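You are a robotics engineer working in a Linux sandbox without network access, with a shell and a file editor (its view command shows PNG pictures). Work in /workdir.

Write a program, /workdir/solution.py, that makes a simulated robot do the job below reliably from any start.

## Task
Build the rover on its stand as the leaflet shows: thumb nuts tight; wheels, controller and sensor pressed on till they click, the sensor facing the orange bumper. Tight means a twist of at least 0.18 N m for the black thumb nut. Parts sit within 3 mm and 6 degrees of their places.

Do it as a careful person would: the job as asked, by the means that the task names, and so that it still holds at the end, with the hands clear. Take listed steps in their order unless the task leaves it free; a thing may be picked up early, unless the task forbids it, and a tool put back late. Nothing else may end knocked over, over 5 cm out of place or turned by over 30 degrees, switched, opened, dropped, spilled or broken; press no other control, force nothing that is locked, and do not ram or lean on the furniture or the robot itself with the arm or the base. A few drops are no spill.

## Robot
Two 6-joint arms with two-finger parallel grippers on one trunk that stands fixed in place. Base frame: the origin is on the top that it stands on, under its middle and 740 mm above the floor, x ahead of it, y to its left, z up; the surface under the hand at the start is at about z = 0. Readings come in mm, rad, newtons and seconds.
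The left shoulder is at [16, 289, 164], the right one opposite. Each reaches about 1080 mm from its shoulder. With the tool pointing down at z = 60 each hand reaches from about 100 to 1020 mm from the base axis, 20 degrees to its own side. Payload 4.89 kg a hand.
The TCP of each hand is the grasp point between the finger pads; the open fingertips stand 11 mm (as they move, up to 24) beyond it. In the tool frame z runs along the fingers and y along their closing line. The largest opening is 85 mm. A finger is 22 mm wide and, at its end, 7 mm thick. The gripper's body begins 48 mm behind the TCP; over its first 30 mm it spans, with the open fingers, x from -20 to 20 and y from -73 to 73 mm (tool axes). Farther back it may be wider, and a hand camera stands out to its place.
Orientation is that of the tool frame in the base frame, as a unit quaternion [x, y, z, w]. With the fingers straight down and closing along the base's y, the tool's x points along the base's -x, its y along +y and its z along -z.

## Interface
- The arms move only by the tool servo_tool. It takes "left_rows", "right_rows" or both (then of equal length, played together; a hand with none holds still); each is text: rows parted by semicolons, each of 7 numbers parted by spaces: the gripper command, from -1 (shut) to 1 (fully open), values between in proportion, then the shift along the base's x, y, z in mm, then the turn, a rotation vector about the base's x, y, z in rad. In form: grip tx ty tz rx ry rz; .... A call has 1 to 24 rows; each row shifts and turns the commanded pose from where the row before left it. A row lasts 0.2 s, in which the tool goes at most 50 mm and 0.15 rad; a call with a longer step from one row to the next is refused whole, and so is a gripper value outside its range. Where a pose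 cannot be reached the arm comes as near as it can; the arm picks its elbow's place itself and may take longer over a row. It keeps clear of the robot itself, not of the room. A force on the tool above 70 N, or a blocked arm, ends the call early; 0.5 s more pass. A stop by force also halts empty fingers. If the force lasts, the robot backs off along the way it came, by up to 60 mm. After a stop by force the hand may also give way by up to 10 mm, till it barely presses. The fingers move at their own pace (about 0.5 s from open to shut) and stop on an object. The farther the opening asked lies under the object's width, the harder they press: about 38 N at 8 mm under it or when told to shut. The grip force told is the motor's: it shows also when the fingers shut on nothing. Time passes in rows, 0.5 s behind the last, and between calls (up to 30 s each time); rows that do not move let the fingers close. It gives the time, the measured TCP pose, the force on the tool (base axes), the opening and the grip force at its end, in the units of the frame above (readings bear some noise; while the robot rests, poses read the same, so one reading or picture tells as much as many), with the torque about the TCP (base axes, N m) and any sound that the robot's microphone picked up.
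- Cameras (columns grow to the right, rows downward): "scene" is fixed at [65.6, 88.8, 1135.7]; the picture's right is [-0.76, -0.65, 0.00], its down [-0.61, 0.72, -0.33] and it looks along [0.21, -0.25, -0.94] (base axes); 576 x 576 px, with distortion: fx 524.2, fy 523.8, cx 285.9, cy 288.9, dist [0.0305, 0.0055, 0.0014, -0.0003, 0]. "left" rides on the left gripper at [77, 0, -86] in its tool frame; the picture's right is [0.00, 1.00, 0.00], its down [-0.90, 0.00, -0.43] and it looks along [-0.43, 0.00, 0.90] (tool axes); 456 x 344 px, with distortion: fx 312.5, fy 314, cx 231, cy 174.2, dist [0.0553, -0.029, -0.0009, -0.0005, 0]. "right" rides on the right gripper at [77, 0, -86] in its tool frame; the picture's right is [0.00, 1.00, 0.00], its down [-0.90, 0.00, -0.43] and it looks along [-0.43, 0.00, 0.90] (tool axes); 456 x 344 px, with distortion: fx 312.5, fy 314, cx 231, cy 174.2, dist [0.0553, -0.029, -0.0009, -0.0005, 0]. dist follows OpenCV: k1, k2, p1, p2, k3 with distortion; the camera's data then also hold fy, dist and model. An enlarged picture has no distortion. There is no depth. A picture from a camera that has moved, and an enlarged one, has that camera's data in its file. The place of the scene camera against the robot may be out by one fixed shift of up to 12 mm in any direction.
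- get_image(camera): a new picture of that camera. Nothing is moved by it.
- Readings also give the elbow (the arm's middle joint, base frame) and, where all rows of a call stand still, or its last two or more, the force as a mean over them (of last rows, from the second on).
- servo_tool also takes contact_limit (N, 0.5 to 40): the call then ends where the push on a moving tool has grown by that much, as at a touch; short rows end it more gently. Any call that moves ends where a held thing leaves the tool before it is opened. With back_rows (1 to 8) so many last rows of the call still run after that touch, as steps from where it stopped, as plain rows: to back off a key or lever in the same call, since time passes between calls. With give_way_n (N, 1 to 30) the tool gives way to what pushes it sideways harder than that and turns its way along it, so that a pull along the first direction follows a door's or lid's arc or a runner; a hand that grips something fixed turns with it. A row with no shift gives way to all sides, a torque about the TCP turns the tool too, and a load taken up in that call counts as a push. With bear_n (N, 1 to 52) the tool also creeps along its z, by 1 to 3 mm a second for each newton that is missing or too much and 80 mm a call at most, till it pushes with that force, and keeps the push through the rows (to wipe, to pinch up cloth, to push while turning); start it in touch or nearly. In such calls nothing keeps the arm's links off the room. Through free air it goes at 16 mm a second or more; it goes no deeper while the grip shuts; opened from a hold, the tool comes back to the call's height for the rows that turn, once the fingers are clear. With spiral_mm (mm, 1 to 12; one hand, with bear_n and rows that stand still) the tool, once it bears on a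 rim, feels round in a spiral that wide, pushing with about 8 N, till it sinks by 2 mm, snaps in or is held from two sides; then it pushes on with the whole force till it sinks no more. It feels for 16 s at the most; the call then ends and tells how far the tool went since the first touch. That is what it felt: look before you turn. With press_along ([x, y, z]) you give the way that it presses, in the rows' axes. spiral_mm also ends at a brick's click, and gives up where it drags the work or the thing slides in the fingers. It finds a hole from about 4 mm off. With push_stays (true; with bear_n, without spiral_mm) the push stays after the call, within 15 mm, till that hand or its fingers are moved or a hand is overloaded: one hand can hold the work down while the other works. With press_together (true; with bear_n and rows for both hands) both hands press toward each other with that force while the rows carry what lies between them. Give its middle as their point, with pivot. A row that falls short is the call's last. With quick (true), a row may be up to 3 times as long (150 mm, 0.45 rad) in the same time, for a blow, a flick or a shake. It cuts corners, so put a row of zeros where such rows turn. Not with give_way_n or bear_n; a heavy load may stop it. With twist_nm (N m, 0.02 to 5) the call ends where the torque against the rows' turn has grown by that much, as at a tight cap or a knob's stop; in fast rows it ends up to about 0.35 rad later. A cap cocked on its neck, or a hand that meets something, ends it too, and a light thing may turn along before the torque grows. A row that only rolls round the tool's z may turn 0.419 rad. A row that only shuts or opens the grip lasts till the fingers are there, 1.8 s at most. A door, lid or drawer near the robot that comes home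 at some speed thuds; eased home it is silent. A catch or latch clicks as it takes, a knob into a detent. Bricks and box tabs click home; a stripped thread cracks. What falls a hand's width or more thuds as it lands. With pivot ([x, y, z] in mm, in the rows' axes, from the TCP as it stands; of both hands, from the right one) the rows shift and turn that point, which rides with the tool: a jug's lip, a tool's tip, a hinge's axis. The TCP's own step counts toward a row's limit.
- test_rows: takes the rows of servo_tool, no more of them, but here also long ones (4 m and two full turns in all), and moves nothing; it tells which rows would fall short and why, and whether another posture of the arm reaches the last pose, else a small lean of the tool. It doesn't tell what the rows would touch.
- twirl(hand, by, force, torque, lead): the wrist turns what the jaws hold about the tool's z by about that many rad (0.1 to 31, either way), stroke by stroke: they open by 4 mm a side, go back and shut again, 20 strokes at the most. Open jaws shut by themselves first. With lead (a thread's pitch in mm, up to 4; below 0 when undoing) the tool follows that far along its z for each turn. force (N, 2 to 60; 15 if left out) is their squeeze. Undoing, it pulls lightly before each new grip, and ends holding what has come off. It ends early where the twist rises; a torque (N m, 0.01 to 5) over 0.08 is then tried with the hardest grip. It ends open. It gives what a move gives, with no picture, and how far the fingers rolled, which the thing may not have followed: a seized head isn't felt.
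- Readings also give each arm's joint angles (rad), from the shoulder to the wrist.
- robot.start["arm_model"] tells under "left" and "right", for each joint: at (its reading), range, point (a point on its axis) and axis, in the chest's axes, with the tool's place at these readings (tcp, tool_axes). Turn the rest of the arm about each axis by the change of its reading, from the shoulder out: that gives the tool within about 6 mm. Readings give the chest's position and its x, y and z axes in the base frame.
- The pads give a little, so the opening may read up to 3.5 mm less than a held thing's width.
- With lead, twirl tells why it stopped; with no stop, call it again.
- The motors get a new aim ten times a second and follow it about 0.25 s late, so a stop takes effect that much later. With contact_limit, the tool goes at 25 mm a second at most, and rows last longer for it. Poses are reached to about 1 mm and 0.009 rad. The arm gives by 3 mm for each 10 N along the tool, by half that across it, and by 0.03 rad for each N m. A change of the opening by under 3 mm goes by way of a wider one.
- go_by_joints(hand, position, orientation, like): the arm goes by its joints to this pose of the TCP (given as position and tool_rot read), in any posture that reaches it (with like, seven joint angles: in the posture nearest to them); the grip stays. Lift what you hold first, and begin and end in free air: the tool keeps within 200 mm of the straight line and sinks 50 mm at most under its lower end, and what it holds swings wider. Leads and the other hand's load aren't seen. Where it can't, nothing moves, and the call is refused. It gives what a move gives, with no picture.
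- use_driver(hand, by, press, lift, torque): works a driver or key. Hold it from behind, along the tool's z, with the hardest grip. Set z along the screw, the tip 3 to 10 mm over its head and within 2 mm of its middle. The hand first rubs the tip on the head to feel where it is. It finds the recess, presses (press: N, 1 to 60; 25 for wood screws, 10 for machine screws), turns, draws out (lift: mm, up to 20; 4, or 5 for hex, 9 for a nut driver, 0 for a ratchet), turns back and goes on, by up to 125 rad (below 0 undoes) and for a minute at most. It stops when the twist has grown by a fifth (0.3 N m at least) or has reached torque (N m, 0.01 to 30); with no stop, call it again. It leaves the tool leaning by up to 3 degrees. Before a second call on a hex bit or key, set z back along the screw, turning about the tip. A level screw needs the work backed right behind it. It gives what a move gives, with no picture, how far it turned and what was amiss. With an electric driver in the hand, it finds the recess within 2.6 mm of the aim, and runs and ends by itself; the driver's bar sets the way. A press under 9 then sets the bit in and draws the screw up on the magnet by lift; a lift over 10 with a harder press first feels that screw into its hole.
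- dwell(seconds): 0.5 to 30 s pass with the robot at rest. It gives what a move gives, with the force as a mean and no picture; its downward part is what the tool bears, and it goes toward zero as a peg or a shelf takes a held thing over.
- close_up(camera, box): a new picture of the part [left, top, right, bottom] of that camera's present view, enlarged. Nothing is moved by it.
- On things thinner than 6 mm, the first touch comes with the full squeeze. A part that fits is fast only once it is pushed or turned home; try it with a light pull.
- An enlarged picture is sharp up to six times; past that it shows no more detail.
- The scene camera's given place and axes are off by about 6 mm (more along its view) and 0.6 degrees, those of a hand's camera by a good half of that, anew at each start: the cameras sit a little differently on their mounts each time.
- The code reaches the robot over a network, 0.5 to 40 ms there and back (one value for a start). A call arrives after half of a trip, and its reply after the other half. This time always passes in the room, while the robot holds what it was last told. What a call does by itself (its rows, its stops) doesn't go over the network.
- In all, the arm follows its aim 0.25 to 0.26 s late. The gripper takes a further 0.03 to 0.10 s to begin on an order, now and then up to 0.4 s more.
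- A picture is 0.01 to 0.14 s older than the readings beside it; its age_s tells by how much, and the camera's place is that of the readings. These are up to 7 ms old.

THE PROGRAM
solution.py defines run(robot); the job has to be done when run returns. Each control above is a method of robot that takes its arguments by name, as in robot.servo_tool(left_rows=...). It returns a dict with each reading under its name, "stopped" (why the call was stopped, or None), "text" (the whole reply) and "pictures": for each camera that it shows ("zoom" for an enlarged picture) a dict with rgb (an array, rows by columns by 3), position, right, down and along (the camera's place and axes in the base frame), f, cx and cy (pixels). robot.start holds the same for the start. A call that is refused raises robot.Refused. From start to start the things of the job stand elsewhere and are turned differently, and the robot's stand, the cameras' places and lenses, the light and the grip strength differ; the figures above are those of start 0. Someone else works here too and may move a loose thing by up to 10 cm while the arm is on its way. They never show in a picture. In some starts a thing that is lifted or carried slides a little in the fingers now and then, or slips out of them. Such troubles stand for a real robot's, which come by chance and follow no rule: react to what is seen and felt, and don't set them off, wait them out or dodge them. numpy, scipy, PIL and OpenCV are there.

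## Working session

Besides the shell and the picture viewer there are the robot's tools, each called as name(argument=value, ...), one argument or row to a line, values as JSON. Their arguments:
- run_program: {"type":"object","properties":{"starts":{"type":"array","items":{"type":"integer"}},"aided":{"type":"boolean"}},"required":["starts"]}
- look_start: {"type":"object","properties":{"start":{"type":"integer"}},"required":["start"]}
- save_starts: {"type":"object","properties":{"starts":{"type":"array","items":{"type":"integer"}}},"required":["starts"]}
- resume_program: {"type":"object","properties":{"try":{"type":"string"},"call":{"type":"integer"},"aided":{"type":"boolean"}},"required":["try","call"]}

Start 0 reads:
time_s: 0.0
left_position: [548.9, 116.4, 306.6]
left_tool_rot: [-0.001, 1.0, 0.0, 0.0]
left_force: [-0.4, -0.5, -0.2]
left_torque: [-0.03, -0.01, 0.0]
left_opening: 85.1
left_gripper_force: 0.0
left_joint angles: [0.321, 0.164, 0.0, 1.496, 1.66, 1.571, 0.321]
left_elbow: [123.3, 393.2, 583.4]
right_position: [586.5, -379.5, 359.7]
right_tool_rot: [-0.001, 1.0, -0.001, 0.0]
right_force: [0.7, 0.3, 0.7]
right_torque: [0.01, -0.03, 0.01]
right_opening: 85.3
right_gripper_force: 0.0
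right_joint angles: [-0.18, 0.044, 0.0, 1.494, 1.538, 1.573, -0.18]
right_elbow: [80.1, -417.2, 588.9]
chest position: [0.2, 0.0, 164.1]
chest axes: [[1.0, 0.0004, 0.0], [-0.0004, 1.0, 0.0], [0.0, 0.0, 1.0]]
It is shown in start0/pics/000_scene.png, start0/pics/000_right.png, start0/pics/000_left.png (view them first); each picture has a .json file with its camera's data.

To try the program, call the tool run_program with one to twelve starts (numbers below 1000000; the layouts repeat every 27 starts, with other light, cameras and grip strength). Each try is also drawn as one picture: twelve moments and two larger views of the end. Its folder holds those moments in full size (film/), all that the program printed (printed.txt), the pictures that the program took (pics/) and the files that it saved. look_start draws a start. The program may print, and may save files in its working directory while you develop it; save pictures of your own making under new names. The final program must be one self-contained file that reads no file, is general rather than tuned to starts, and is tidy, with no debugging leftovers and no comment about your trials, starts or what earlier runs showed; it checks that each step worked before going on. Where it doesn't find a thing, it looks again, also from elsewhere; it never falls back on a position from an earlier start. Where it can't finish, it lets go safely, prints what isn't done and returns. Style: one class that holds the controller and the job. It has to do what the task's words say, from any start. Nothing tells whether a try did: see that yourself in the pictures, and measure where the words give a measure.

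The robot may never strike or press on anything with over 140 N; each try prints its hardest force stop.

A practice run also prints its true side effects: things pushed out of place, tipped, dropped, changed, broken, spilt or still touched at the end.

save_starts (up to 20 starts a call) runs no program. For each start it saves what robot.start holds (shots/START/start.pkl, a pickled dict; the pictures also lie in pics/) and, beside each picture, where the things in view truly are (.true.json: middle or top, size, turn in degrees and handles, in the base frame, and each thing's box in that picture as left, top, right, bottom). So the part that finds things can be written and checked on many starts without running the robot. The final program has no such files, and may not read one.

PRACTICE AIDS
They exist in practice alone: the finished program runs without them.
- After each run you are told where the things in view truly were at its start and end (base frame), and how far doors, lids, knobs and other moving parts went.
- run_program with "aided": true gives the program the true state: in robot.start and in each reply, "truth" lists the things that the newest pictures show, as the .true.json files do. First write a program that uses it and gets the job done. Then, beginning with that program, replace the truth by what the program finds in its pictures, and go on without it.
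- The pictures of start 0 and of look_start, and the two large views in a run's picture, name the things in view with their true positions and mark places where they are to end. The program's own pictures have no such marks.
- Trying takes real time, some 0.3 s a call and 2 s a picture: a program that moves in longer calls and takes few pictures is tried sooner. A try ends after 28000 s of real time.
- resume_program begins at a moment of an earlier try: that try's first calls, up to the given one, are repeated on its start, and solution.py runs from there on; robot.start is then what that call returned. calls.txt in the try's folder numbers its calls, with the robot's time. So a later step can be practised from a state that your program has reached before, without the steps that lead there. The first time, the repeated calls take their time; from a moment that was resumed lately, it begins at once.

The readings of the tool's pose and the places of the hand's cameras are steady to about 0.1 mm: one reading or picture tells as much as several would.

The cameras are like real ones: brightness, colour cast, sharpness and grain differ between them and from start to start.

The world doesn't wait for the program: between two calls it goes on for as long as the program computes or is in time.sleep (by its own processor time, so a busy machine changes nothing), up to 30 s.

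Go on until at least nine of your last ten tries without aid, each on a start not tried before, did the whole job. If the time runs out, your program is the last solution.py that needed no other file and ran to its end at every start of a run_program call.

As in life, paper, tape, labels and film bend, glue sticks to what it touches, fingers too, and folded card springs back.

```bash
cd /workdir && ls -laR . | head -60 && cat start0/pics/*.json && nproc && free -g && python3 -c "import cv2, scipy, numpy; print(cv2.__version__, scipy.__version__, numpy.__version__)"
```

```text
.:
total 16
drwxr-xr-x  4 agent agent 4096 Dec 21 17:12 .
drwxr-xr-x 22 root  root  4096 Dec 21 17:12 ..
drwxr-xr-x  2 agent agent 4096 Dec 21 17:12 pics
drwxr-xr-x  3 agent agent 4096 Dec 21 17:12 start0

./pics:
total 8
drwxr-xr-x 2 agent agent 4096 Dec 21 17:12 .
drwxr-xr-x 4 agent agent 4096 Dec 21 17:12 ..

./start0:
total 12
drwxr-xr-x 3 agent agent 4096 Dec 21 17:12 .
drwxr-xr-x 4 agent agent 4096 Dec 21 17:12 ..
drwxr-xr-x 2 agent agent 4096 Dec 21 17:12 pics

./start0/pics:
total 788
drwxr-xr-x 2 agent agent   4096 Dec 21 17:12 .
drwxr-xr-x 3 agent agent   4096 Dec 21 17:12 ..
-rw-r--r-- 1 agent agent    272 Jan  1  1970 000_left.json
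-rw-r--r-- 1 agent agent 181802 Jan  1  1970 000_left.png
-rw-r--r-- 1 agent agent    274 Jan  1  1970 000_right.json
-rw-r--r-- 1 agent agent 172758 Jan  1  1970 000_right.png
-rw-r--r-- 1 agent agent    273 Jan  1  1970 000_scene.json
-rw-r--r-- 1 agent agent 423495 Jan  1  1970 000_scene.png
{"position": [472.5, 115.7, 392.5], "right": [-0.0025, 1.0, -0.0009], "down": [0.9028, 0.0026, 0.4299], "along": [0.4299, 0.0002, -0.9028], "f": 312.5, "cx": 231.0, "cy": 174.2, "fy": 314.0, "dist": [0.0553, -0.029, -0.0009, -0.0005, 0], "model": "radial", "age_s": 0.098}{"position": [508.4, -380.2, 445.5], "right": [-0.0024, 1.0, -0.0031], "down": [0.9026, 0.0035, 0.4306], "along": [0.4306, -0.0017, -0.9026], "f": 312.5, "cx": 231.0, "cy": 174.2, "fy": 314.0, "dist": [0.0553, -0.029, -0.0009, -0.0005, 0], "model": "radial", "age_s": 0.079}{"position": [65.6, 88.8, 1135.7], "right": [-0.7623, -0.6472, 0.0], "down": [-0.6105, 0.7192, -0.3317], "along": [0.2147, -0.2529, -0.9434], "f": 524.2, "cx": 285.9, "cy": 288.9, "fy": 523.8, "dist": [0.0305, 0.0055, 0.0014, -0.0003, 0], "model": "radial", "age_s": 0.077}2
               total        used        free      shared  buff/cache   available
Mem:               3           0           3           0           0           3
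Swap:              0           0           0
4.12.0 1.16.1 2.3.5
```

View /workdir/start0/pics/000_scene.png

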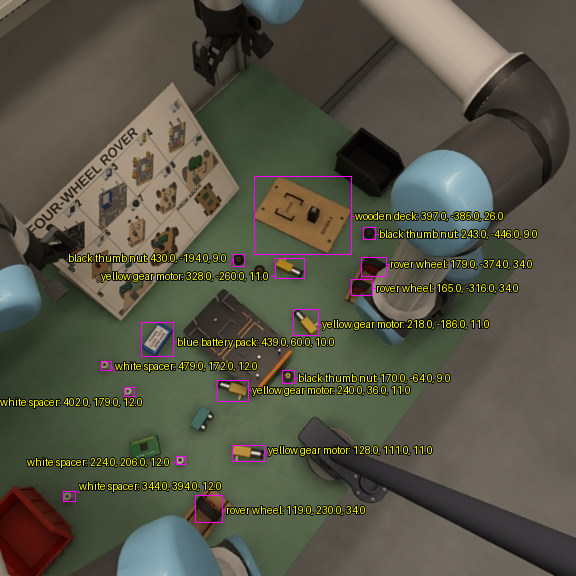

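View /workdir/start0/pics/000_right.png

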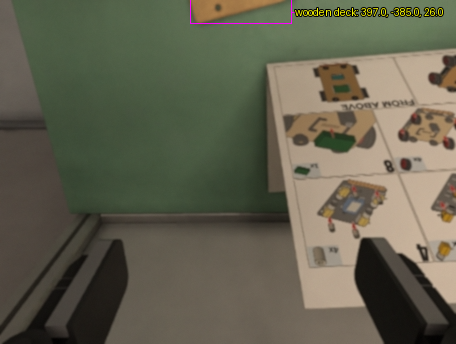

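View /workdir/start0/pics/000_left.png

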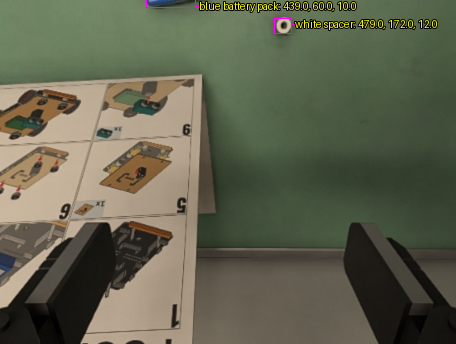

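save_starts(
  starts=[0,1,2,3,4,5,6,7,8,9,10,11,12,13],
)

```text
shots/0: start.pkl, pics/000_scene.true.json, pics/000_right.true.json, pics/000_left.true.json
shots/1: start.pkl, pics/000_scene.true.json, pics/000_right.true.json, pics/000_left.true.json
shots/2: start.pkl, pics/000_scene.true.json, pics/000_right.true.json, pics/000_left.true.json
shots/3: start.pkl, pics/000_scene.true.json, pics/000_right.true.json, pics/000_left.true.json
shots/4: start.pkl, pics/000_scene.true.json, pics/000_right.true.json, pics/000_left.true.json
shots/5: start.pkl, pics/000_scene.true.json, pics/000_right.true.json, pics/000_left.true.json
shots/6: start.pkl, pics/000_scene.true.json, pics/000_right.true.json, pics/000_left.true.json
shots/7: start.pkl, pics/000_scene.true.json, pics/000_right.true.json, pics/000_left.true.json
shots/8: start.pkl, pics/000_scene.true.json, pics/000_right.true.json, pics/000_left.true.json
shots/9: start.pkl, pics/000_scene.true.json, pics/000_right.true.json, pics/000_left.true.json
shots/10: start.pkl, pics/000_scene.true.json, pics/000_right.true.json, pics/000_left.true.json
shots/11: start.pkl, pics/000_scene.true.json, pics/000_right.true.json, pics/000_left.true.json
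shots/12: start.pkl, pics/000_scene.true.json, pics/000_right.true.json, pics/000_left.true.json
shots/13: start.pkl, pics/000_scene.true.json, pics/000_right.true.json, pics/000_left.true.json
```

look_start(
  start=1,
)

```text
time_s: 0.0
left_position: [516.6, 219.3, 275.4]
left_tool_rot: [0.0, 1.0, 0.0, 0.0]
left_force: [0.1, -0.1, 0.6]
left_torque: [0.02, 0.0, -0.03]
left_opening: 85.1
left_gripper_force: 0.1
left_joint angles: [0.141, -0.012, 0.0, 1.766, 1.754, 1.571, 0.141]
left_elbow: [53.3, 413.8, 589.6]
right_position: [515.4, -221.9, 313.4]
right_tool_rot: [0.0, 1.0, 0.0, 0.0]
right_force: [0.4, 1.4, -0.1]
right_torque: [-0.01, -0.02, -0.02]
right_opening: 85.0
right_gripper_force: 0.0
right_joint angles: [0.138, -0.03, 0.0, 1.686, 1.656, 1.571, 0.138]
right_elbow: [46.6, -413.1, 587.2]
chest position: [-0.2, -0.1, 164.2]
chest axes: [[1.0, 0.0, 0.0], [0.0, 1.0, 0.0], [0.0, 0.0, 1.0]]
pictures: runs/002_start1/pics/000_scene.png, runs/002_start1/pics/000_right.png, runs/002_start1/pics/000_left.png
```

```bash
cd /workdir && ls -R shots/0 runs && for f in shots/0/pics/*.true.json; do echo $f; python3 -c "
import json,sys
d=json.load(open('$f'))
if isinstance(d,list):
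    for x in d: print(x)
else: print(json.dumps(d,indent=0)[:6000])
"; done; python3 -c "
import pickle
d=pickle.load(open('shots/0/start.pkl','rb'))
for k,v in d.items():
    if k=='pictures':
        for kk,vv in v.items(): print(kk,{a:(b if a!='rgb' else b.shape) for a,b in vv.items()})
    else: print(k,repr(v))
"
```

```text
runs:
002_start1

runs/002_start1:
pics

runs/002_start1/pics:
000_left.json
000_left.png
000_right.json
000_right.png
000_scene.json
000_scene.png

shots/0:
pics
start.pkl

shots/0/pics:
000_left.json
000_left.png
000_left.true.json
000_right.json
000_right.png
000_right.true.json
000_scene.json
000_scene.png
000_scene.true.json
shots/0/pics/000_left.true.json
{
"time_s": 0.0,
"things": [
{
"name": "yellow gear motor",
"centre": [
240.0,
36.0,
11.0
],
"size": [
63.0,
22.0,
30.0
],
"yaw": 24.0,
"tilt": 90,
"foot_top_z": [
0.0,
22.0
]
},
{
"name": "yellow gear motor",
"centre": [
128.0,
111.0,
11.0
],
"size": [
63.0,
22.0,
30.0
],
"yaw": -149.0,
"tilt": 90,
"foot_top_z": [
0.0,
22.0
]
},
{
"name": "yellow gear motor",
"centre": [
218.0,
-186.0,
11.0
],
"size": [
63.0,
22.0,
30.0
],
"yaw": -9.0,
"tilt": 90,
"foot_top_z": [
0.0,
22.0
]
},
{
"name": "yellow gear motor",
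"centre": [
328.0,
-260.0,
11.0
],
"size": [
63.0,
22.0,
30.0
],
"yaw": -166.0,
"tilt": 90,
"foot_top_z": [
0.0,
22.0
]
},
{
"name": "blue battery pack",
"centre": [
439.0,
60.0,
10.0
],
"size": [
37.0,
68.0,
19.0
],
"yaw": -171.0,
"tilt": 0,
"foot_top_z": [
0.0,
19.0
],
"box": [
146,
-2,
195,
7
]
},
{
"name": "wooden deck",
"centre": [
397.0,
-385.0,
26.0
],
"size": [
130.0,
200.0,
52.0
],
"yaw": -77.0,
"tilt": 0,
"foot_top_z": [
0.0,
52.0
]
},
{
"name": "white spacer",
"centre": [
402.0,
179.0,
12.0
],
"size": [
15.0,
15.0,
23.0
],
"yaw": -129.0,
"tilt": 0,
"foot_top_z": [
0.0,
23.0
]
},
{
"name": "white spacer",
"centre": [
224.0,
206.0,
12.0
],
"size": [
15.0,
15.0,
23.0
],
"yaw": 14.0,
"tilt": 0,
"foot_top_z": [
0.0,
23.0
]
},
{
"name": "white spacer",
"centre": [
479.0,
172.0,
12.0
],
"size": [
15.0,
15.0,
23.0
],
"yaw": -176.0,
"tilt": 0,
"foot_top_z": [
0.0,
23.0
],
"box": [
274,
18,
291,
33
]
},
{
"name": "white spacer",
"centre": [
344.0,
394.0,
12.0
],
"size": [
15.0,
15.0,
23.0
],
"yaw": 92.0,
"tilt": 0,
"foot_top_z": [
0.0,
23.0
]
},
{
"name": "rover wheel",
"centre": [
119.0,
230.0,
34.0
],
"size": [
56.0,
55.0,
22.0
],
"yaw": 3.0,
"tilt": 90,
"foot_top_z": [
6.0,
61.0
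]
},
{
"name": "rover wheel",
"centre": [
165.0,
-316.0,
34.0
],
"size": [
56.0,
55.0,
22.0
],
"yaw": 14.0,
"tilt": 90,
"foot_top_z": [
6.0,
61.0
]
},
{
"name": "rover wheel",
"centre": [
179.0,
-374.0,
34.0
],
"size": [
56.0,
55.0,
22.0
],
"yaw": -166.0,
"tilt": 90,
"foot_top_z": [
6.0,
61.0
]
},
{
"name": "black thumb nut",
"centre": [
170.0,
-64.0,
9.0
],
"size": [
26.0,
26.0,
18.0
],
"yaw": 168.0,
"tilt": 0,
"foot_top_z": [
0.0,
18.0
]
},
{
"name": "black thumb nut",
"centre": [
243.0,
-446.0,
9.0
],
"size": [
26.0,
26.0,
18.0
],
"yaw": 146.0,
"tilt": 0,
"foot_top_z": [
0.0,
18.0
]
},
{
"name": "black thumb nut",
"centre": [
430.0,
-194.0,
9.0
],
"size": [
26.0,
26.0,
18.0
],
"yaw": -100.0,
"tilt": 0,
"foot_top_z": [
0.0,
18.0
]
}
]
}
shots/0/pics/000_right.true.json
{
"time_s": 0.0,
"things": [
{
"name": "yellow gear motor",
"centre": [
240.0,
36.0,
11.0
],
"size": [
63.0,
22.0,
30.0
],
"yaw": 24.0,
"tilt": 90,
"foot_top_z": [
0.0,
22.0
]
},
{
"name": "yellow gear motor",
"centre": [
128.0,
111.0,
11.0
],
"size": [
63.0,
22.0,
30.0
],
"yaw": -149.0,
"tilt": 90,
"foot_top_z": [
0.0,
22.0
]
},
{
"name": "yellow gear motor",
"centre": [
218.0,
-186.0,
11.0
],
"size": [
63.0,
22.0,
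30.0
],
"yaw": -9.0,
"tilt": 90,
"foot_top_z": [
0.0,
22.0
]
},
{
"name": "yellow gear motor",
"centre": [
328.0,
-260.0,
11.0
],
"size": [
63.0,
22.0,
30.0
],
"yaw": -166.0,
"tilt": 90,
"foot_top_z": [
0.0,
22.0
]
},
{
"name": "blue battery pack",
"centre": [
439.0,
60.0,
10.0
],
"size": [
37.0,
68.0,
19.0
],
"yaw": -171.0,
"tilt": 0,
"foot_top_z": [
0.0,
19.0
]
},
{
"name": "wooden deck",
"centre": [
397.0,
-385.0,
26.0
],
"size": [
130.0,
200.0,
52.0
],
"yaw": -77.0,
"tilt": 0,
"foot_top_z": [
0.0,
52.0
],
"box": [
190,
-1,
291,
23
]
},
{
"name": "white spacer",
"centre": [
402.0,
179.0,
12.0
],
"size": [
15.0,
15.0,
23.0
],
"yaw": -129.0,
"tilt": 0,
"foot_top_z": [
0.0,
23.0
]
},
{
"name": "white spacer",
"centre": [
224.0,
206.0,
12.0
],
"size": [
15.0,
15.0,
23.0
],
"yaw": 14.0,
"tilt": 0,
"foot_top_z": [
0.0,
23.0
]
},
{
"name": "white spacer",
"centre": [
479.0,
172.0,
12.0
],
"size": [
15.0,
15.0,
23.0
],
"yaw": -176.0,
"tilt": 0,
"foot_top_z": [
0.0,
23.0
]
},
{
"name": "white spacer",
"centre": [
344.0,
394.0,
12.0
],
"size": [
15.0,
15.0,
23.0
],
"yaw": 92.0,
"tilt": 0,
"foot_top_z": [
0.0,
23.0
]
},
{
"name": "rover wheel",
"centre": [
119.0,
230.0,
34.0
],
"size": [
56.0,
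55.0,
22.0
],
"yaw": 3.0,
"tilt": 90,
"foot_top_z": [
6.0,
61.0
]
},
{
"name": "rover wheel",
"centre": [
165.0,
-316.0,
34.0
],
"size": [
56.0,
55.0,
22.0
],
"yaw": 14.0,
"tilt": 90,
"foot_top_z": [
6.0,
61.0
]
},
{
"name": "rover wheel",
"centre": [
179.0,
-374.0,
34.0
],
"size": [
56.0,
55.0,
22.0
],
"yaw": -166.0,
"tilt": 90,
"foot_top_z": [
6.0,
61.0
]
},
{
"name": "black thumb nut",
"centre": [
170.0,
-64.0,
9.0
],
"size": [
26.0,
26.0,
18.0
],
"yaw": 168.0,
"tilt": 0,
"foot_top_z": [
0.0,
18.0
]
},
{
"name": "black thumb nut",
"centre": [
243.0,
-446.0,
9.0
],
"size": [
26.0,
26.0,
18.0
],
"yaw": 146.0,
"tilt": 0,
"foot_top_z": [
0.0,
18.0
]
},
{
"name": "black thumb nut",
"centre": [
430.0,
-194.0,
9.0
],
"size": [
26.0,
26.0,
18.0
],
"yaw": -100.0,
"tilt": 0,
"foot_top_z": [
0.0,
18.0
]
}
]
}
shots/0/pics/000_scene.true.json
{
"time_s": 0.0,
"things": [
{
"name": "yellow gear motor",
"centre": [
240.0,
36.0,
11.0
],
"size": [
63.0,
22.0,
30.0
],
"yaw": 24.0,
"tilt": 90,
"foot_top_z": [
0.0,
22.0
],
"box": [
217,
380,
248,
401
]
},
{
"name": "yellow gear motor",
"centre": [
128.0,
111.0,
11.0
],
"size": [
63.0,
22.0,
30.0
],
"yaw": -149.0,
"tilt": 90,
"foot_top_z": [
0.0,
22.0
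],
"box": [
232,
445,
264,
461
]
},
{
"name": "yellow gear motor",
"centre": [
218.0,
-186.0,
11.0
],
"size": [
63.0,
22.0,
30.0
],
"yaw": -9.0,
"tilt": 90,
"foot_top_z": [
0.0,
22.0
],
"box": [
293,
309,
318,
335
]
},
{
"name": "yellow gear motor",
"centre": [
328.0,
-260.0,
11.0
],
"size": [
63.0,
22.0,
30.0
],
"yaw": -166.0,
"tilt": 90,
"foot_top_z": [
0.0,
22.0
],
"box": [
275,
258,
304,
278
]
},
{
"name": "blue battery pack",
"centre": [
439.0,
60.0,
10.0
],
"size": [
37.0,
68.0,
19.0
],
"yaw": -171.0,
"tilt": 0,
"foot_top_z": [
0.0,
19.0
],
"box": [
141,
322,
173,
356
]
},
{
"name": "wooden deck",
"centre": [
397.0,
-385.0,
26.0
],
"size": [
130.0,
200.0,
52.0
],
"yaw": -77.0,
"tilt": 0,
"foot_top_z": [
0.0,
52.0
],
"box": [
254,
176,
351,
254
]
},
{
"name": "white spacer",
"centre": [
402.0,
179.0,
12.0
],
"size": [
15.0,
15.0,
23.0
],
"yaw": -129.0,
"tilt": 0,
"foot_top_z": [
0.0,
23.0
],
"box": [
124,
387,
134,
396
]
},
{
"name": "white spacer",
"centre": [
224.0,
206.0,
12.0
],
"size": [
15.0,
15.0,
23.0
],
"yaw": 14.0,
"tilt": 0,
"foot_top_z": [
0.0,
23.0
],
"box": [
176,
456,
185,
464
]
},
{
"name": "white spacer",
"centre": [
479.0,
172.0,
12.0
],
"size": [
15.0,
15.0,
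23.0
],
"yaw": -176.0,
"tilt": 0,
"foot_top_z": [
0.0,
23.0
],
"box": [
101,
361,
111,
370
]
},
{
"name": "white spacer",
"centre": [
344.0,
394.0,
12.0
],
"size": [
15.0,
15.0,
23.0
],
"yaw": 92.0,
"tilt": 0,
"foot_top_z": [
0.0,
23.0
],
"box": [
63,
491,
75,
501
]
},
{
"name": "rover wheel",
"centre": [
119.0,
230.0,
34.0
],
"size": [
56.0,
55.0,
22.0
],
"yaw": 3.0,
"tilt": 90,
"foot_top_z": [
6.0,
61.0
],
"box": [
195,
495,
222,
522
]
},
{
"name": "rover wheel",
"centre": [
165.0,
-316.0,
34.0
],
"size": [
56.0,
55.0,
22.0
],
"yaw": 14.0,
"tilt": 90,
"foot_top_z": [
6.0,
61.0
],
"box": [
351,
279,
372,
295
]
},
{
"name": "rover wheel",
"centre": [
179.0,
-374.0,
34.0
],
"size": [
56.0,
55.0,
22.0
],
"yaw": -166.0,
"tilt": 90,
"foot_top_z": [
6.0,
61.0
],
"box": [
361,
257,
386,
276
]
},
{
"name": "black thumb nut",
"centre": [
170.0,
-64.0,
9.0
],
"size": [
26.0,
26.0,
18.0
],
"yaw": 168.0,
"tilt": 0,
"foot_top_z": [
0.0,
18.0
],
"box": [
282,
370,
294,
383
]
},
{
"name": "black thumb nut",
"centre": [
243.0,
-446.0,
9.0
],
"size": [
26.0,
26.0,
18.0
],
"yaw": 146.0,
"tilt": 0,
"foot_top_z": [
0.0,
18.0
],
"box": [
363,
227,
375,
239
]
},
{
"name": "black thumb nut",
"centre": [
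430.0,
-194.0,
9.0
],
"size": [
26.0,
26.0,
18.0
],
"yaw": -100.0,
"tilt": 0,
"foot_top_z": [
0.0,
18.0
],
"box": [
233,
254,
244,
266
]
}
]
}
stopped None
text 'time_s: 0.0\nleft_position: [548.9, 116.4, 306.6]\nleft_tool_rot: [-0.001, 1.0, 0.0, 0.0]\nleft_force: [-0.4, -0.5, -0.2]\nleft_torque: [-0.03, -0.01, 0.0]\nleft_opening: 85.1\nleft_gripper_force: 0.0\nleft_joint angles: [0.321, 0.164, 0.0, 1.496, 1.66, 1.571, 0.321]\nleft_elbow: [123.3, 393.2, 583.4]\nright_position: [586.5, -379.5, 359.7]\nright_tool_rot: [-0.001, 1.0, -0.001, 0.0]\nright_force: [0.7, 0.3, 0.7]\nright_torque: [0.01, -0.03, 0.01]\nright_opening: 85.3\nright_gripper_force: 0.0\nright_joint angles: [-0.18, 0.044, 0.0, 1.494, 1.538, 1.573, -0.18]\nright_elbow: [80.1, -417.2, 588.9]\nchest position: [0.2, 0.0, 164.1]\nchest axes: [[1.0, 0.0004, 0.0], [-0.0004, 1.0, 0.0], [0.0, 0.0, 1.0]]'
time_s 0.0
left_position [548.9, 116.4, 306.6]
left_tool_rot [-0.001, 1.0, 0.0, 0.0]
left_force [-0.4, -0.5, -0.2]
left_torque [-0.03, -0.01, 0.0]
left_opening 85.1
left_gripper_force 0.0
left_joint angles [0.321, 0.164, 0.0, 1.496, 1.66, 1.571, 0.321]
left_elbow [123.3, 393.2, 583.4]
right_position [586.5, -379.5, 359.7]
right_tool_rot [-0.001, 1.0, -0.001, 0.0]
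right_force [0.7, 0.3, 0.7]
right_torque [0.01, -0.03, 0.01]
right_opening 85.3
right_gripper_force 0.0
right_joint angles [-0.18, 0.044, 0.0, 1.494, 1.538, 1.573, -0.18]
right_elbow [80.1, -417.2, 588.9]
chest position [0.2, 0.0, 164.1]
chest axes [[1.0, 0.0004, 0.0], [-0.0004, 1.0, 0.0], [0.0, 0.0, 1.0]]
scene {'position': array([  65.6,   88.8, 1135.7]), 'right': array([-0.7623, -0.6472,  0.    ]), 'down': array([-0.6105,  0.7192, -0.3317]), 'along': array([ 0.2147, -0.2529, -0.9434]), 'f': 524.2, 'cx': 285.9, 'cy': 288.9, 'fy': 523.8, 'dist': array([ 0.0305,  0.0055,  0.0014, -0.0003,  0.    ]), 'model': 'radial', 'age_s': 0.077, 'rgb': (576, 576, 3)}
right {'position': array([ 508.4, -380.2,  445.5]), 'right': array([-0.0024,  1.    , -0.0031]), 'down': array([0.9026, 0.0035, 0.4306]), 'along': array([ 0.4306, -0.0017, -0.9026]), 'f': 312.5, 'cx': 231.0, 'cy': 174.2, 'fy': 314.0, 'dist': array([ 0.0553, -0.029 , -0.0009, -0.0005,  0.    ]), 'model': 'radial', 'age_s': 0.079, 'rgb': (344, 456, 3)}
left {'position': array([472.5, 115.7, 392.5]), 'right': array([-2.5e-03,  1.0e+00, -9.0e-04]), 'down': array([0.9028, 0.0026, 0.4299]), 'along': array([ 4.299e-01,  2.000e-04, -9.028e-01]), 'f': 312.5, 'cx': 231.0, 'cy': 174.2, 'fy': 314.0, 'dist': array([ 0.0553, -0.029 , -0.0009, -0.0005,  0.    ]), 'model': 'radial', 'age_s': 0.098, 'rgb': (344, 456, 3)}
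arm_model {'left': {'at': [0.32097, 0.16371, 0.0, 1.49575, 1.65963, 1.57062, 0.32149], 'range': [[-2.96706, 2.96706], [-1.65806, 1.95477], [0.0, 0.0], [0.03491, 2.86234], [-1.15192, 4.76475], [-2.96706, 2.96706], [-3.05433, 3.05433]], 'point': [[60.0, 420.0, 0.0], [16.5, 289.0, 0.0], [16.5, 289.0, 0.0], [123.5, 391.5, 419.4], [494.0, 268.3, 384.7], [454.0, 147.8, 384.7], [548.9, 116.2, 284.7]], 'axis': [[0.0, 0.0, -1.0], [0.3155, 0.9489, 0.0], [0.0, 0.0, 0.0], [0.3155, 0.9489, 0.0], [-0.3155, -0.9489, 0.0], [0.9489, -0.3155, 0.0002], [-0.0001, 0.0003, 1.0]], 'slides': [False, False, False, False, False, False, False], 'tcp': [548.9, 116.2, 142.6], 'tool_axes': [[-1.0, -0.0006, -0.0001], [-0.0006, 1.0, -0.0003], [0.0001, -0.0003, -1.0]]}, 'right': {'at': [-0.17959, 0.04346, 0.0, 1.49383, 1.53833, 1.57307, -0.18029], 'range': [[-2.96706, 2.96706], [-1.65806, 1.95477], [0.0, 0.0], [0.03491, 2.86234], [-1.15192, 4.76475], [-2.96706, 2.96706], [-3.05433, 3.05433]], 'point': [[60.0, -420.0, 0.0], [84.6, -284.2, 0.0], [84.6, -284.2, 0.0], [79.4, -416.4, 424.6], [464.9, -486.4, 437.8], [487.6, -361.4, 437.8], [586.0, -379.5, 337.9]], 'axis': [[0.0, 0.0, 1.0], [0.1786, 0.9839, 0.0], [0.0, 0.0, 0.0], [0.1786, 0.9839, 0.0], [-0.1786, -0.9839, 0.0], [-0.9839, 0.1786, -0.0011], [0.0007, -0.0024, -1.0]], 'slides': [False, False, False, False, False, False, False], 'tcp': [586.1, -379.8, 195.9], 'tool_axes': [[-1.0, -0.0008, -0.0007], [-0.0008, 1.0, -0.0024], [0.0007, -0.0024, -1.0]]}}
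```

View /workdir/runs/002_start1/pics/000_scene.png

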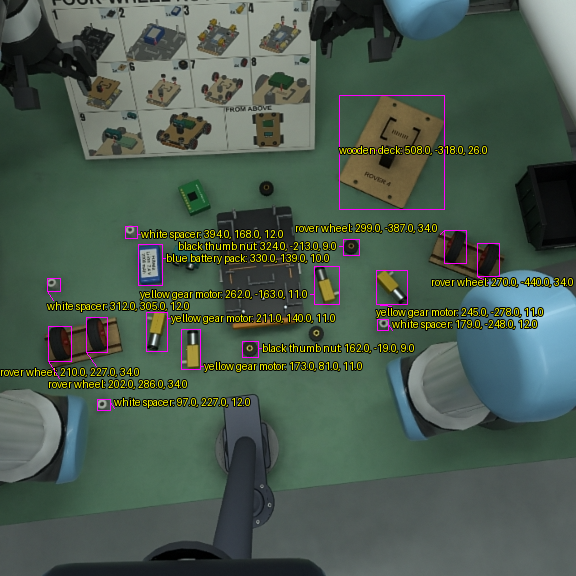

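```bash
cd /workdir && cat > solution.py <<'E'
def run(robot):
    print(robot.start.keys())
    print(dir(robot))
    if 'truth' in robot.start:
        print(robot.start['truth'])
    for box in ([60,0,330,170],[70,0,200,90],[190,0,320,90],[70,50,200,170],[190,50,320,170],[200,195,320,340],[330,85,460,215],[130,170,230,290],[35,300,135,380],[130,290,230,390]):
        r=robot.close_up(camera='scene',box=box)
        print(r.keys(), r['text'])
        print({k:(v if k!='rgb' else v.shape) for k,v in r['pictures']['zoom'].items()})
    if 'truth' in r: print(r['truth'])
E
```

```text
(no output)
```

run_program(
  starts=[1],
  aided=true,
)

```text
start 1: the program ran to its end; ended at 0 s after 10 calls; force stops 0; side effects: none; picture: runs/003_start1/film.png
truly, at the start (base frame, mm): yellow gear motor middle [173.0, 81.0, 11.0], turned -3.0 degrees; yellow gear motor middle [211.0, 140.0, 11.0], turned 164.0 degrees; yellow gear motor middle [262.0, -163.0, 11.0], turned 9.0 degrees; yellow gear motor middle [245.0, -278.0, 11.0], turned -147.0 degrees; blue battery pack middle [330.0, 139.0, 10.0], turned 89.0 degrees; wooden deck middle [508.0, -318.0, 26.0], turned -123.0 degrees; white spacer middle [394.0, 168.0, 12.0], turned -91.0 degrees; white spacer middle [179.0, -248.0, 12.0], turned -116.0 degrees; white spacer middle [97.0, 227.0, 12.0], turned -120.0 degrees; white spacer middle [312.0, 305.0, 12.0], turned -150.0 degrees; rover wheel middle [210.0, 227.0, 34.0], turned 8.0 degrees; rover wheel middle [202.0, 286.0, 34.0], turned -172.0 degrees; rover wheel middle [299.0, -387.0, 34.0], turned -29.0 degrees; rover wheel middle [270.0, -440.0, 34.0], turned 151.0 degrees; black thumb nut middle [324.0, -213.0, 9.0], turned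 -93.0 degrees; black thumb nut middle [162.0, -19.0, 9.0], turned 10.0 degrees
truly, at the end (base frame, mm): yellow gear motor middle [173.0, 81.0, 11.0], turned -3.0 degrees; yellow gear motor middle [211.0, 140.0, 11.0], turned 164.0 degrees; yellow gear motor middle [262.0, -163.0, 11.0], turned 9.0 degrees; yellow gear motor middle [245.0, -278.0, 11.0], turned -147.0 degrees; blue battery pack middle [330.0, 139.0, 10.0], turned 89.0 degrees; wooden deck middle [508.0, -318.0, 26.0], turned -123.0 degrees; white spacer middle [394.0, 168.0, 12.0], turned -91.0 degrees; white spacer middle [179.0, -248.0, 12.0], turned -116.0 degrees; white spacer middle [97.0, 227.0, 12.0], turned -120.0 degrees; white spacer middle [312.0, 305.0, 12.0], turned -150.0 degrees; rover wheel middle [210.0, 227.0, 34.0], turned 8.0 degrees; rover wheel middle [202.0, 286.0, 34.0], turned -172.0 degrees; rover wheel middle [299.0, -387.0, 34.0], turned -29.0 degrees; rover wheel middle [270.0, -440.0, 34.0], turned 151.0 degrees; black thumb nut middle [324.0, -213.0, 9.0], turned -93.0 degrees; black thumb nut middle [162.0, -19.0, 9.0], turned 10.0 degrees
osition': array([ -66.4,  -42.8, 1130.9]), 'right': array([-0.1015, -0.9948,  0.    ]), 'down': array([-0.9505,  0.097 , -0.2952]), 'along': array([ 0.2937, -0.03  , -0.9554]), 'f': 3829.8, 'cx': 897.3, 'cy': -6.2, 'age_s': 0.029, 'rgb': (576, 576, 3)}
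[{'name': 'yellow gear motor', 'centre': [173.0, 81.0, 11.0], 'size': [63.0, 22.0, 30.0], 'yaw': -3.0, 'tilt': 90, 'foot_top_z': [0.0, 22.0]}, {'name': 'yellow gear motor', 'centre': [211.0, 140.0, 11.0], 'size': [63.0, 22.0, 30.0], 'yaw': 164.0, 'tilt': 90, 'foot_top_z': [0.0, 22.0]}, {'name': 'yellow gear motor', 'centre': [262.0, -163.0, 11.0], 'size': [63.0, 22.0, 30.0], 'yaw': 9.0, 'tilt': 90, 'foot_top_z': [0.0, 22.0]}, {'name': 'yellow gear motor', 'centre': [245.0, -278.0, 11.0], 'size': [63.0, 22.0, 30.0], 'yaw': -147.0, 'tilt': 90, 'foot_top_z': [0.0, 22.0]}, {'name': 'blue battery pack', 'centre': [330.0, 139.0, 10.0], 'size': [37.0, 68.0, 19.0], 'yaw': 89.0, 'tilt': 0, 'foot_top_z': [0.0, 19.0]}, {'name': 'wooden deck', 'centre': [508.0, -318.0, 26.0], 'size': [130.0, 200.0, 52.0], 'yaw': -123.0, 'tilt': 0, 'foot_top_z': [0.0, 52.0]}, {'name': 'white spacer', 'centre': [394.0, 168.0, 12.0], 'size': [15.0, 15.0, 23.0], 'yaw': -91.0, 'tilt': 0, 'foot_top_z': [0.0, 23.0]}, {'name': 'white spacer', 'centre': [179.0, -248.0, 12.0], 'size': [15.0, 15.0, 23.0], 'yaw': -116.0, 'tilt': 0, 'foot_top_z': [0.0, 23.0]}, {'name': 'white spacer', 'centre': [97.0, 227.0, 12.0], 'size': [15.0, 15.0, 23.0], 'yaw': -120.0, 'tilt': 0, 'foot_top_z': [0.0, 23.0]}, {'name': 'white spacer', 'centre': [312.0, 305.0, 12.0], 'size': [15.0, 15.0, 23.0], 'yaw': -150.0, 'tilt': 0, 'foot_top_z': [0.0, 23.0]}, {'name': 'rover wheel', 'centre': [210.0, 227.0, 34.0], 'size': [56.0, 55.0, 22.0], 'yaw': 8.0, 'tilt': 90, 'foot_top_z': [6.0, 61.0]}, {'name': 'rover wheel', 'centre': [202.0, 286.0, 34.0], 'size': [56.0, 55.0, 22.0], 'yaw': -172.0, 'tilt': 90, 'foot_top_z': [6.0, 61.0]}, {'name': 'rover wheel', 'centre': [299.0, -387.0, 34.0], 'size': [56.0, 55.0, 22.0], 'yaw': -29.0, 'tilt': 90, 'foot_top_z':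 [6.0, 61.0]}, {'name': 'rover wheel', 'centre': [270.0, -440.0, 34.0], 'size': [56.0, 55.0, 22.0], 'yaw': 151.0, 'tilt': 90, 'foot_top_z': [6.0, 61.0]}, {'name': 'black thumb nut', 'centre': [324.0, -213.0, 9.0], 'size': [26.0, 26.0, 18.0], 'yaw': -93.0, 'tilt': 0, 'foot_top_z': [0.0, 18.0]}, {'name': 'black thumb nut', 'centre': [162.0, -19.0, 9.0], 'size': [26.0, 26.0, 18.0], 'yaw': 10.0, 'tilt': 0, 'foot_top_z': [0.0, 18.0]}]
```

```bash
cd /workdir && ls -R runs/003_start1 && head -c 2500 runs/003_start1/printed.txt; cat runs/003_start1/calls.txt
```

```text
runs/003_start1:
calls.txt
film
film.png
pics
printed.txt
solution.py

runs/003_start1/film:
00_0s.png
01_0s.png
02_0s.png
03_0s.png
04_0s.png
05_0s.png
06_0s.png
07_0s.png
08_0s.png
09_0s.png
10_0s.png
11_0s.png

runs/003_start1/pics:
000_left.json
000_left.png
000_right.json
000_right.png
000_scene.json
000_scene.png
001_zoom.json
001_zoom.png
002_zoom.json
002_zoom.png
003_zoom.json
003_zoom.png
004_zoom.json
004_zoom.png
005_zoom.json
005_zoom.png
006_zoom.json
006_zoom.png
007_zoom.json
007_zoom.png
008_zoom.json
008_zoom.png
009_zoom.json
009_zoom.png
010_zoom.json
010_zoom.png
dict_keys(['stopped', 'text', 'time_s', 'left_position', 'left_tool_rot', 'left_force', 'left_torque', 'left_opening', 'left_gripper_force', 'left_joint angles', 'left_elbow', 'right_position', 'right_tool_rot', 'right_force', 'right_torque', 'right_opening', 'right_gripper_force', 'right_joint angles', 'right_elbow', 'chest position', 'chest axes', 'truth', 'pictures', 'arm_model'])
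['Refused', '__class__', '__delattr__', '__dict__', '__dir__', '__doc__', '__eq__', '__firstlineno__', '__format__', '__ge__', '__getattr__', '__getattribute__', '__getstate__', '__gt__', '__hash__', '__init__', '__init_subclass__', '__le__', '__lt__', '__module__', '__ne__', '__new__', '__reduce__', '__reduce_ex__', '__repr__', '__setattr__', '__sizeof__', '__static_attributes__', '__str__', '__subclasshook__', '__weakref__', '_answer', '_n', 'start']
[{'name': 'yellow gear motor', 'centre': [173.0, 81.0, 11.0], 'size': [63.0, 22.0, 30.0], 'yaw': -3.0, 'tilt': 90, 'foot_top_z': [0.0, 22.0]}, {'name': 'yellow gear motor', 'centre': [211.0, 140.0, 11.0], 'size': [63.0, 22.0, 30.0], 'yaw': 164.0, 'tilt': 90, 'foot_top_z': [0.0, 22.0]}, {'name': 'yellow gear motor', 'centre': [262.0, -163.0, 11.0], 'size': [63.0, 22.0, 30.0], 'yaw': 9.0, 'tilt': 90, 'foot_top_z': [0.0, 22.0]}, {'name': 'yellow gear motor', 'centre': [245.0, -278.0, 11.0], 'size': [63.0, 22.0, 30.0], 'yaw': -147.0, 'tilt': 90, 'foot_top_z': [0.0, 22.0]}, {'name': 'blue battery pack', 'centre': [330.0, 139.0, 10.0], 'size': [37.0, 68.0, 19.0], 'yaw': 89.0, 'tilt': 0, 'foot_top_z': [0.0, 19.0]}, {'name': 'wooden deck', 'centre': [508.0, -318.0, 26.0], 'size': [130.0, 200.0, 52.0], 'yaw': -123.0, 'tilt': 0, 'foot_top_z': [0.0, 52.0]}, {'name': 'white spacer', 'centre': [394.0, 168.0, 12.0], 'size': [15.0, 15.0, 23.0], 'yaw': -91.0, 'tilt': 0, 'foot_top_z': [0.0, 23.0]}, {'name': 'white spacer', 'centre': [179.0, -248.0, 12.0], 'size': [15.0, 15.0, 23.0], 'yaw': -116.0, 'tilt': 0, 'foot_top_z': [0.0, 23.0]}, {'name': 'white spacer', 'centre': [97.0, 227.0, 12.0], 'size': [15.0, 15.0, 23.0], 'yaw': -120.0, 'tilt': 0, 'foot_top_z': [0.0, 23.0]}, {'name': 'white spacer', 'centre': [312.0, 305.0, 12.0], 'size': [15.0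, 15.0, 23.0], 'yaw': -150.0, 'tilt': 0, 'foot_top_z': [0.0, 23.0]}, {'name': 'rover wheel', 'centre': [210.0, 227.0, 34.0], 'size': [56.0, 55.0, 22.0], 'yaw': 8.0, 'tilt': 90, 'foot_top_z': [6.0, 61.0]}, {'name': 'rover wheel', 'centre': [202.0, 286.0, 34.0], 'size': [56.0, 55.0, 22.0], 'yaw': -172.0, 'tilt':1 0.0 s close_up
2 0.1 s close_up
3 0.1 s close_up
4 0.1 s close_up
5 0.2 s close_up
6 0.2 s close_up
7 0.2 s close_up
8 0.3 s close_up
9 0.3 s close_up
10 0.3 s close_up
```

View /workdir/runs/003_start1/pics/001_zoom.png

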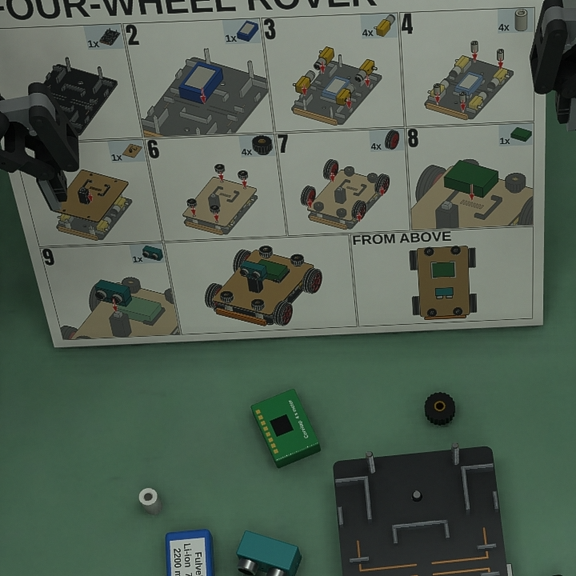

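View /workdir/runs/003_start1/pics/006_zoom.png

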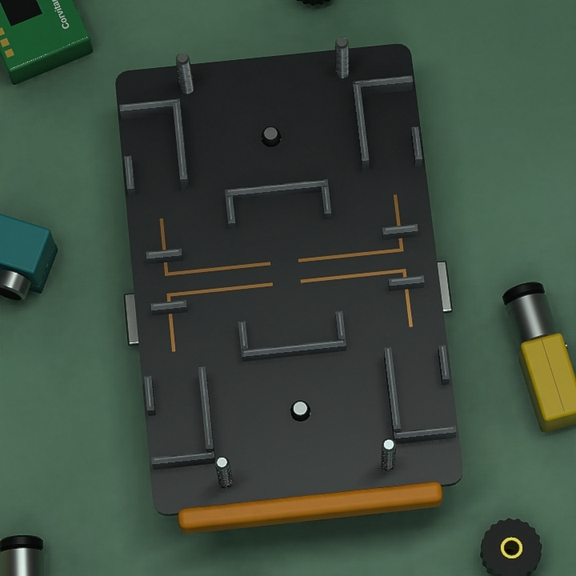

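View /workdir/runs/003_start1/film.png

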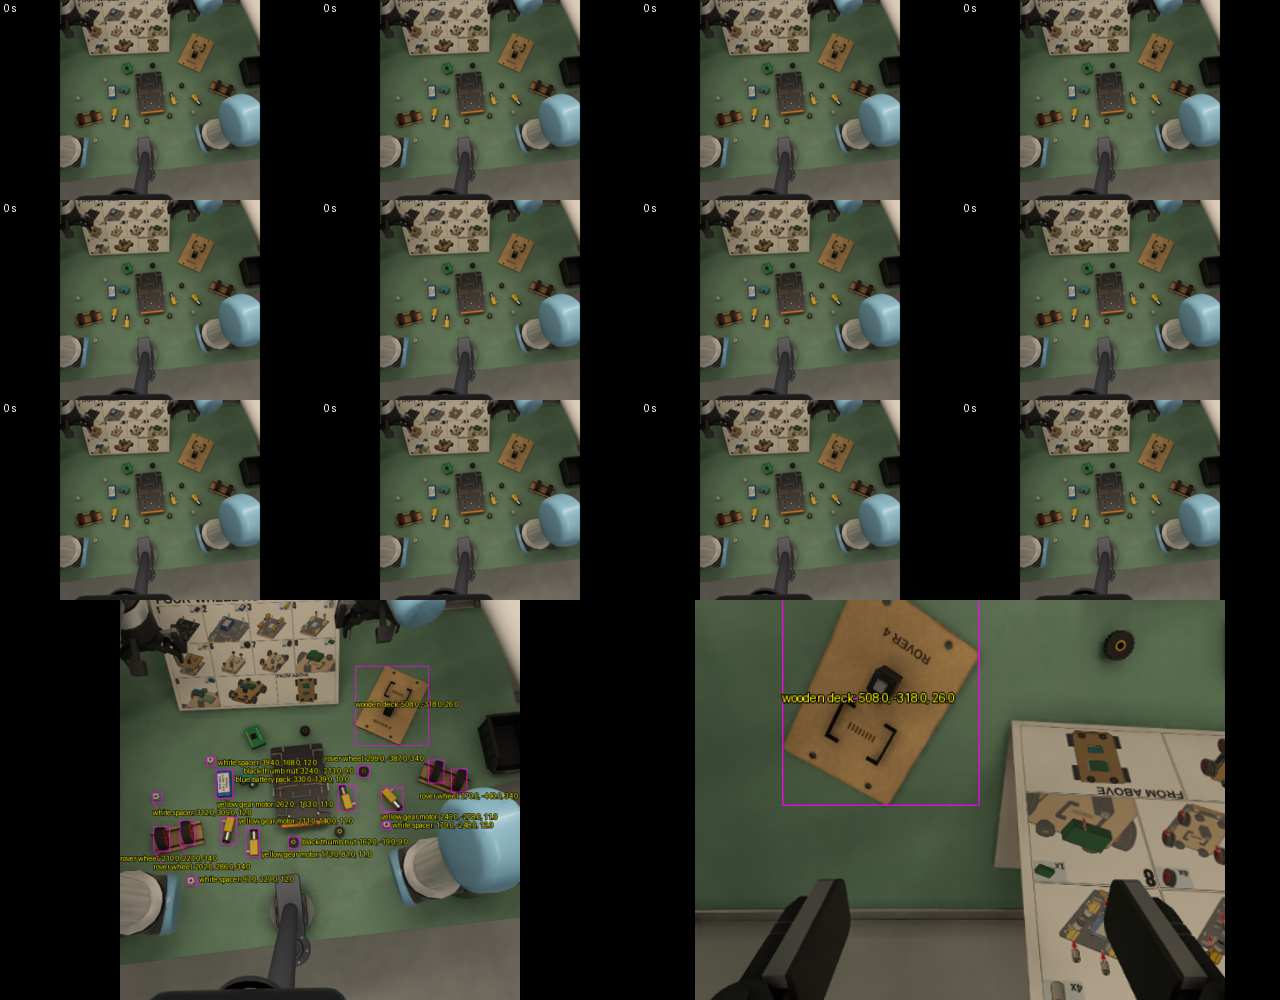

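```bash
cd /workdir && mkdir -p tmp && cat > mont.py <<'E'
import sys, cv2, numpy as np
def mont(files, out, cols=2, h=None):
    ims=[cv2.imread(f) if isinstance(f,str) else f for f in files]
    if h: ims=[cv2.resize(i,(int(i.shape[1]*h/i.shape[0]),h),interpolation=cv2.INTER_AREA) for i in ims]
    H=max(i.shape[0] for i in ims); W=max(i.shape[1] for i in ims)
    rows=(len(ims)+cols-1)//cols
    M=np.zeros((rows*H,cols*W,3),np.uint8)
    for k,i in enumerate(ims):
        M[k//cols*H:k//cols*H+i.shape[0],k%cols*W:k%cols*W+i.shape[1]]=i
    cv2.imwrite(out,M)
if __name__=='__main__':
    mont(sys.argv[4:],sys.argv[1],int(sys.argv[2]),int(sys.argv[3]) or None)
E
python3 mont.py tmp/a.png 2 0 runs/003_start1/pics/00[2345]_zoom.png; python3 mont.py tmp/b.png 2 0 runs/003_start1/pics/00[789]_zoom.png runs/003_start1/pics/010_zoom.png
```

```text
(no output)
```

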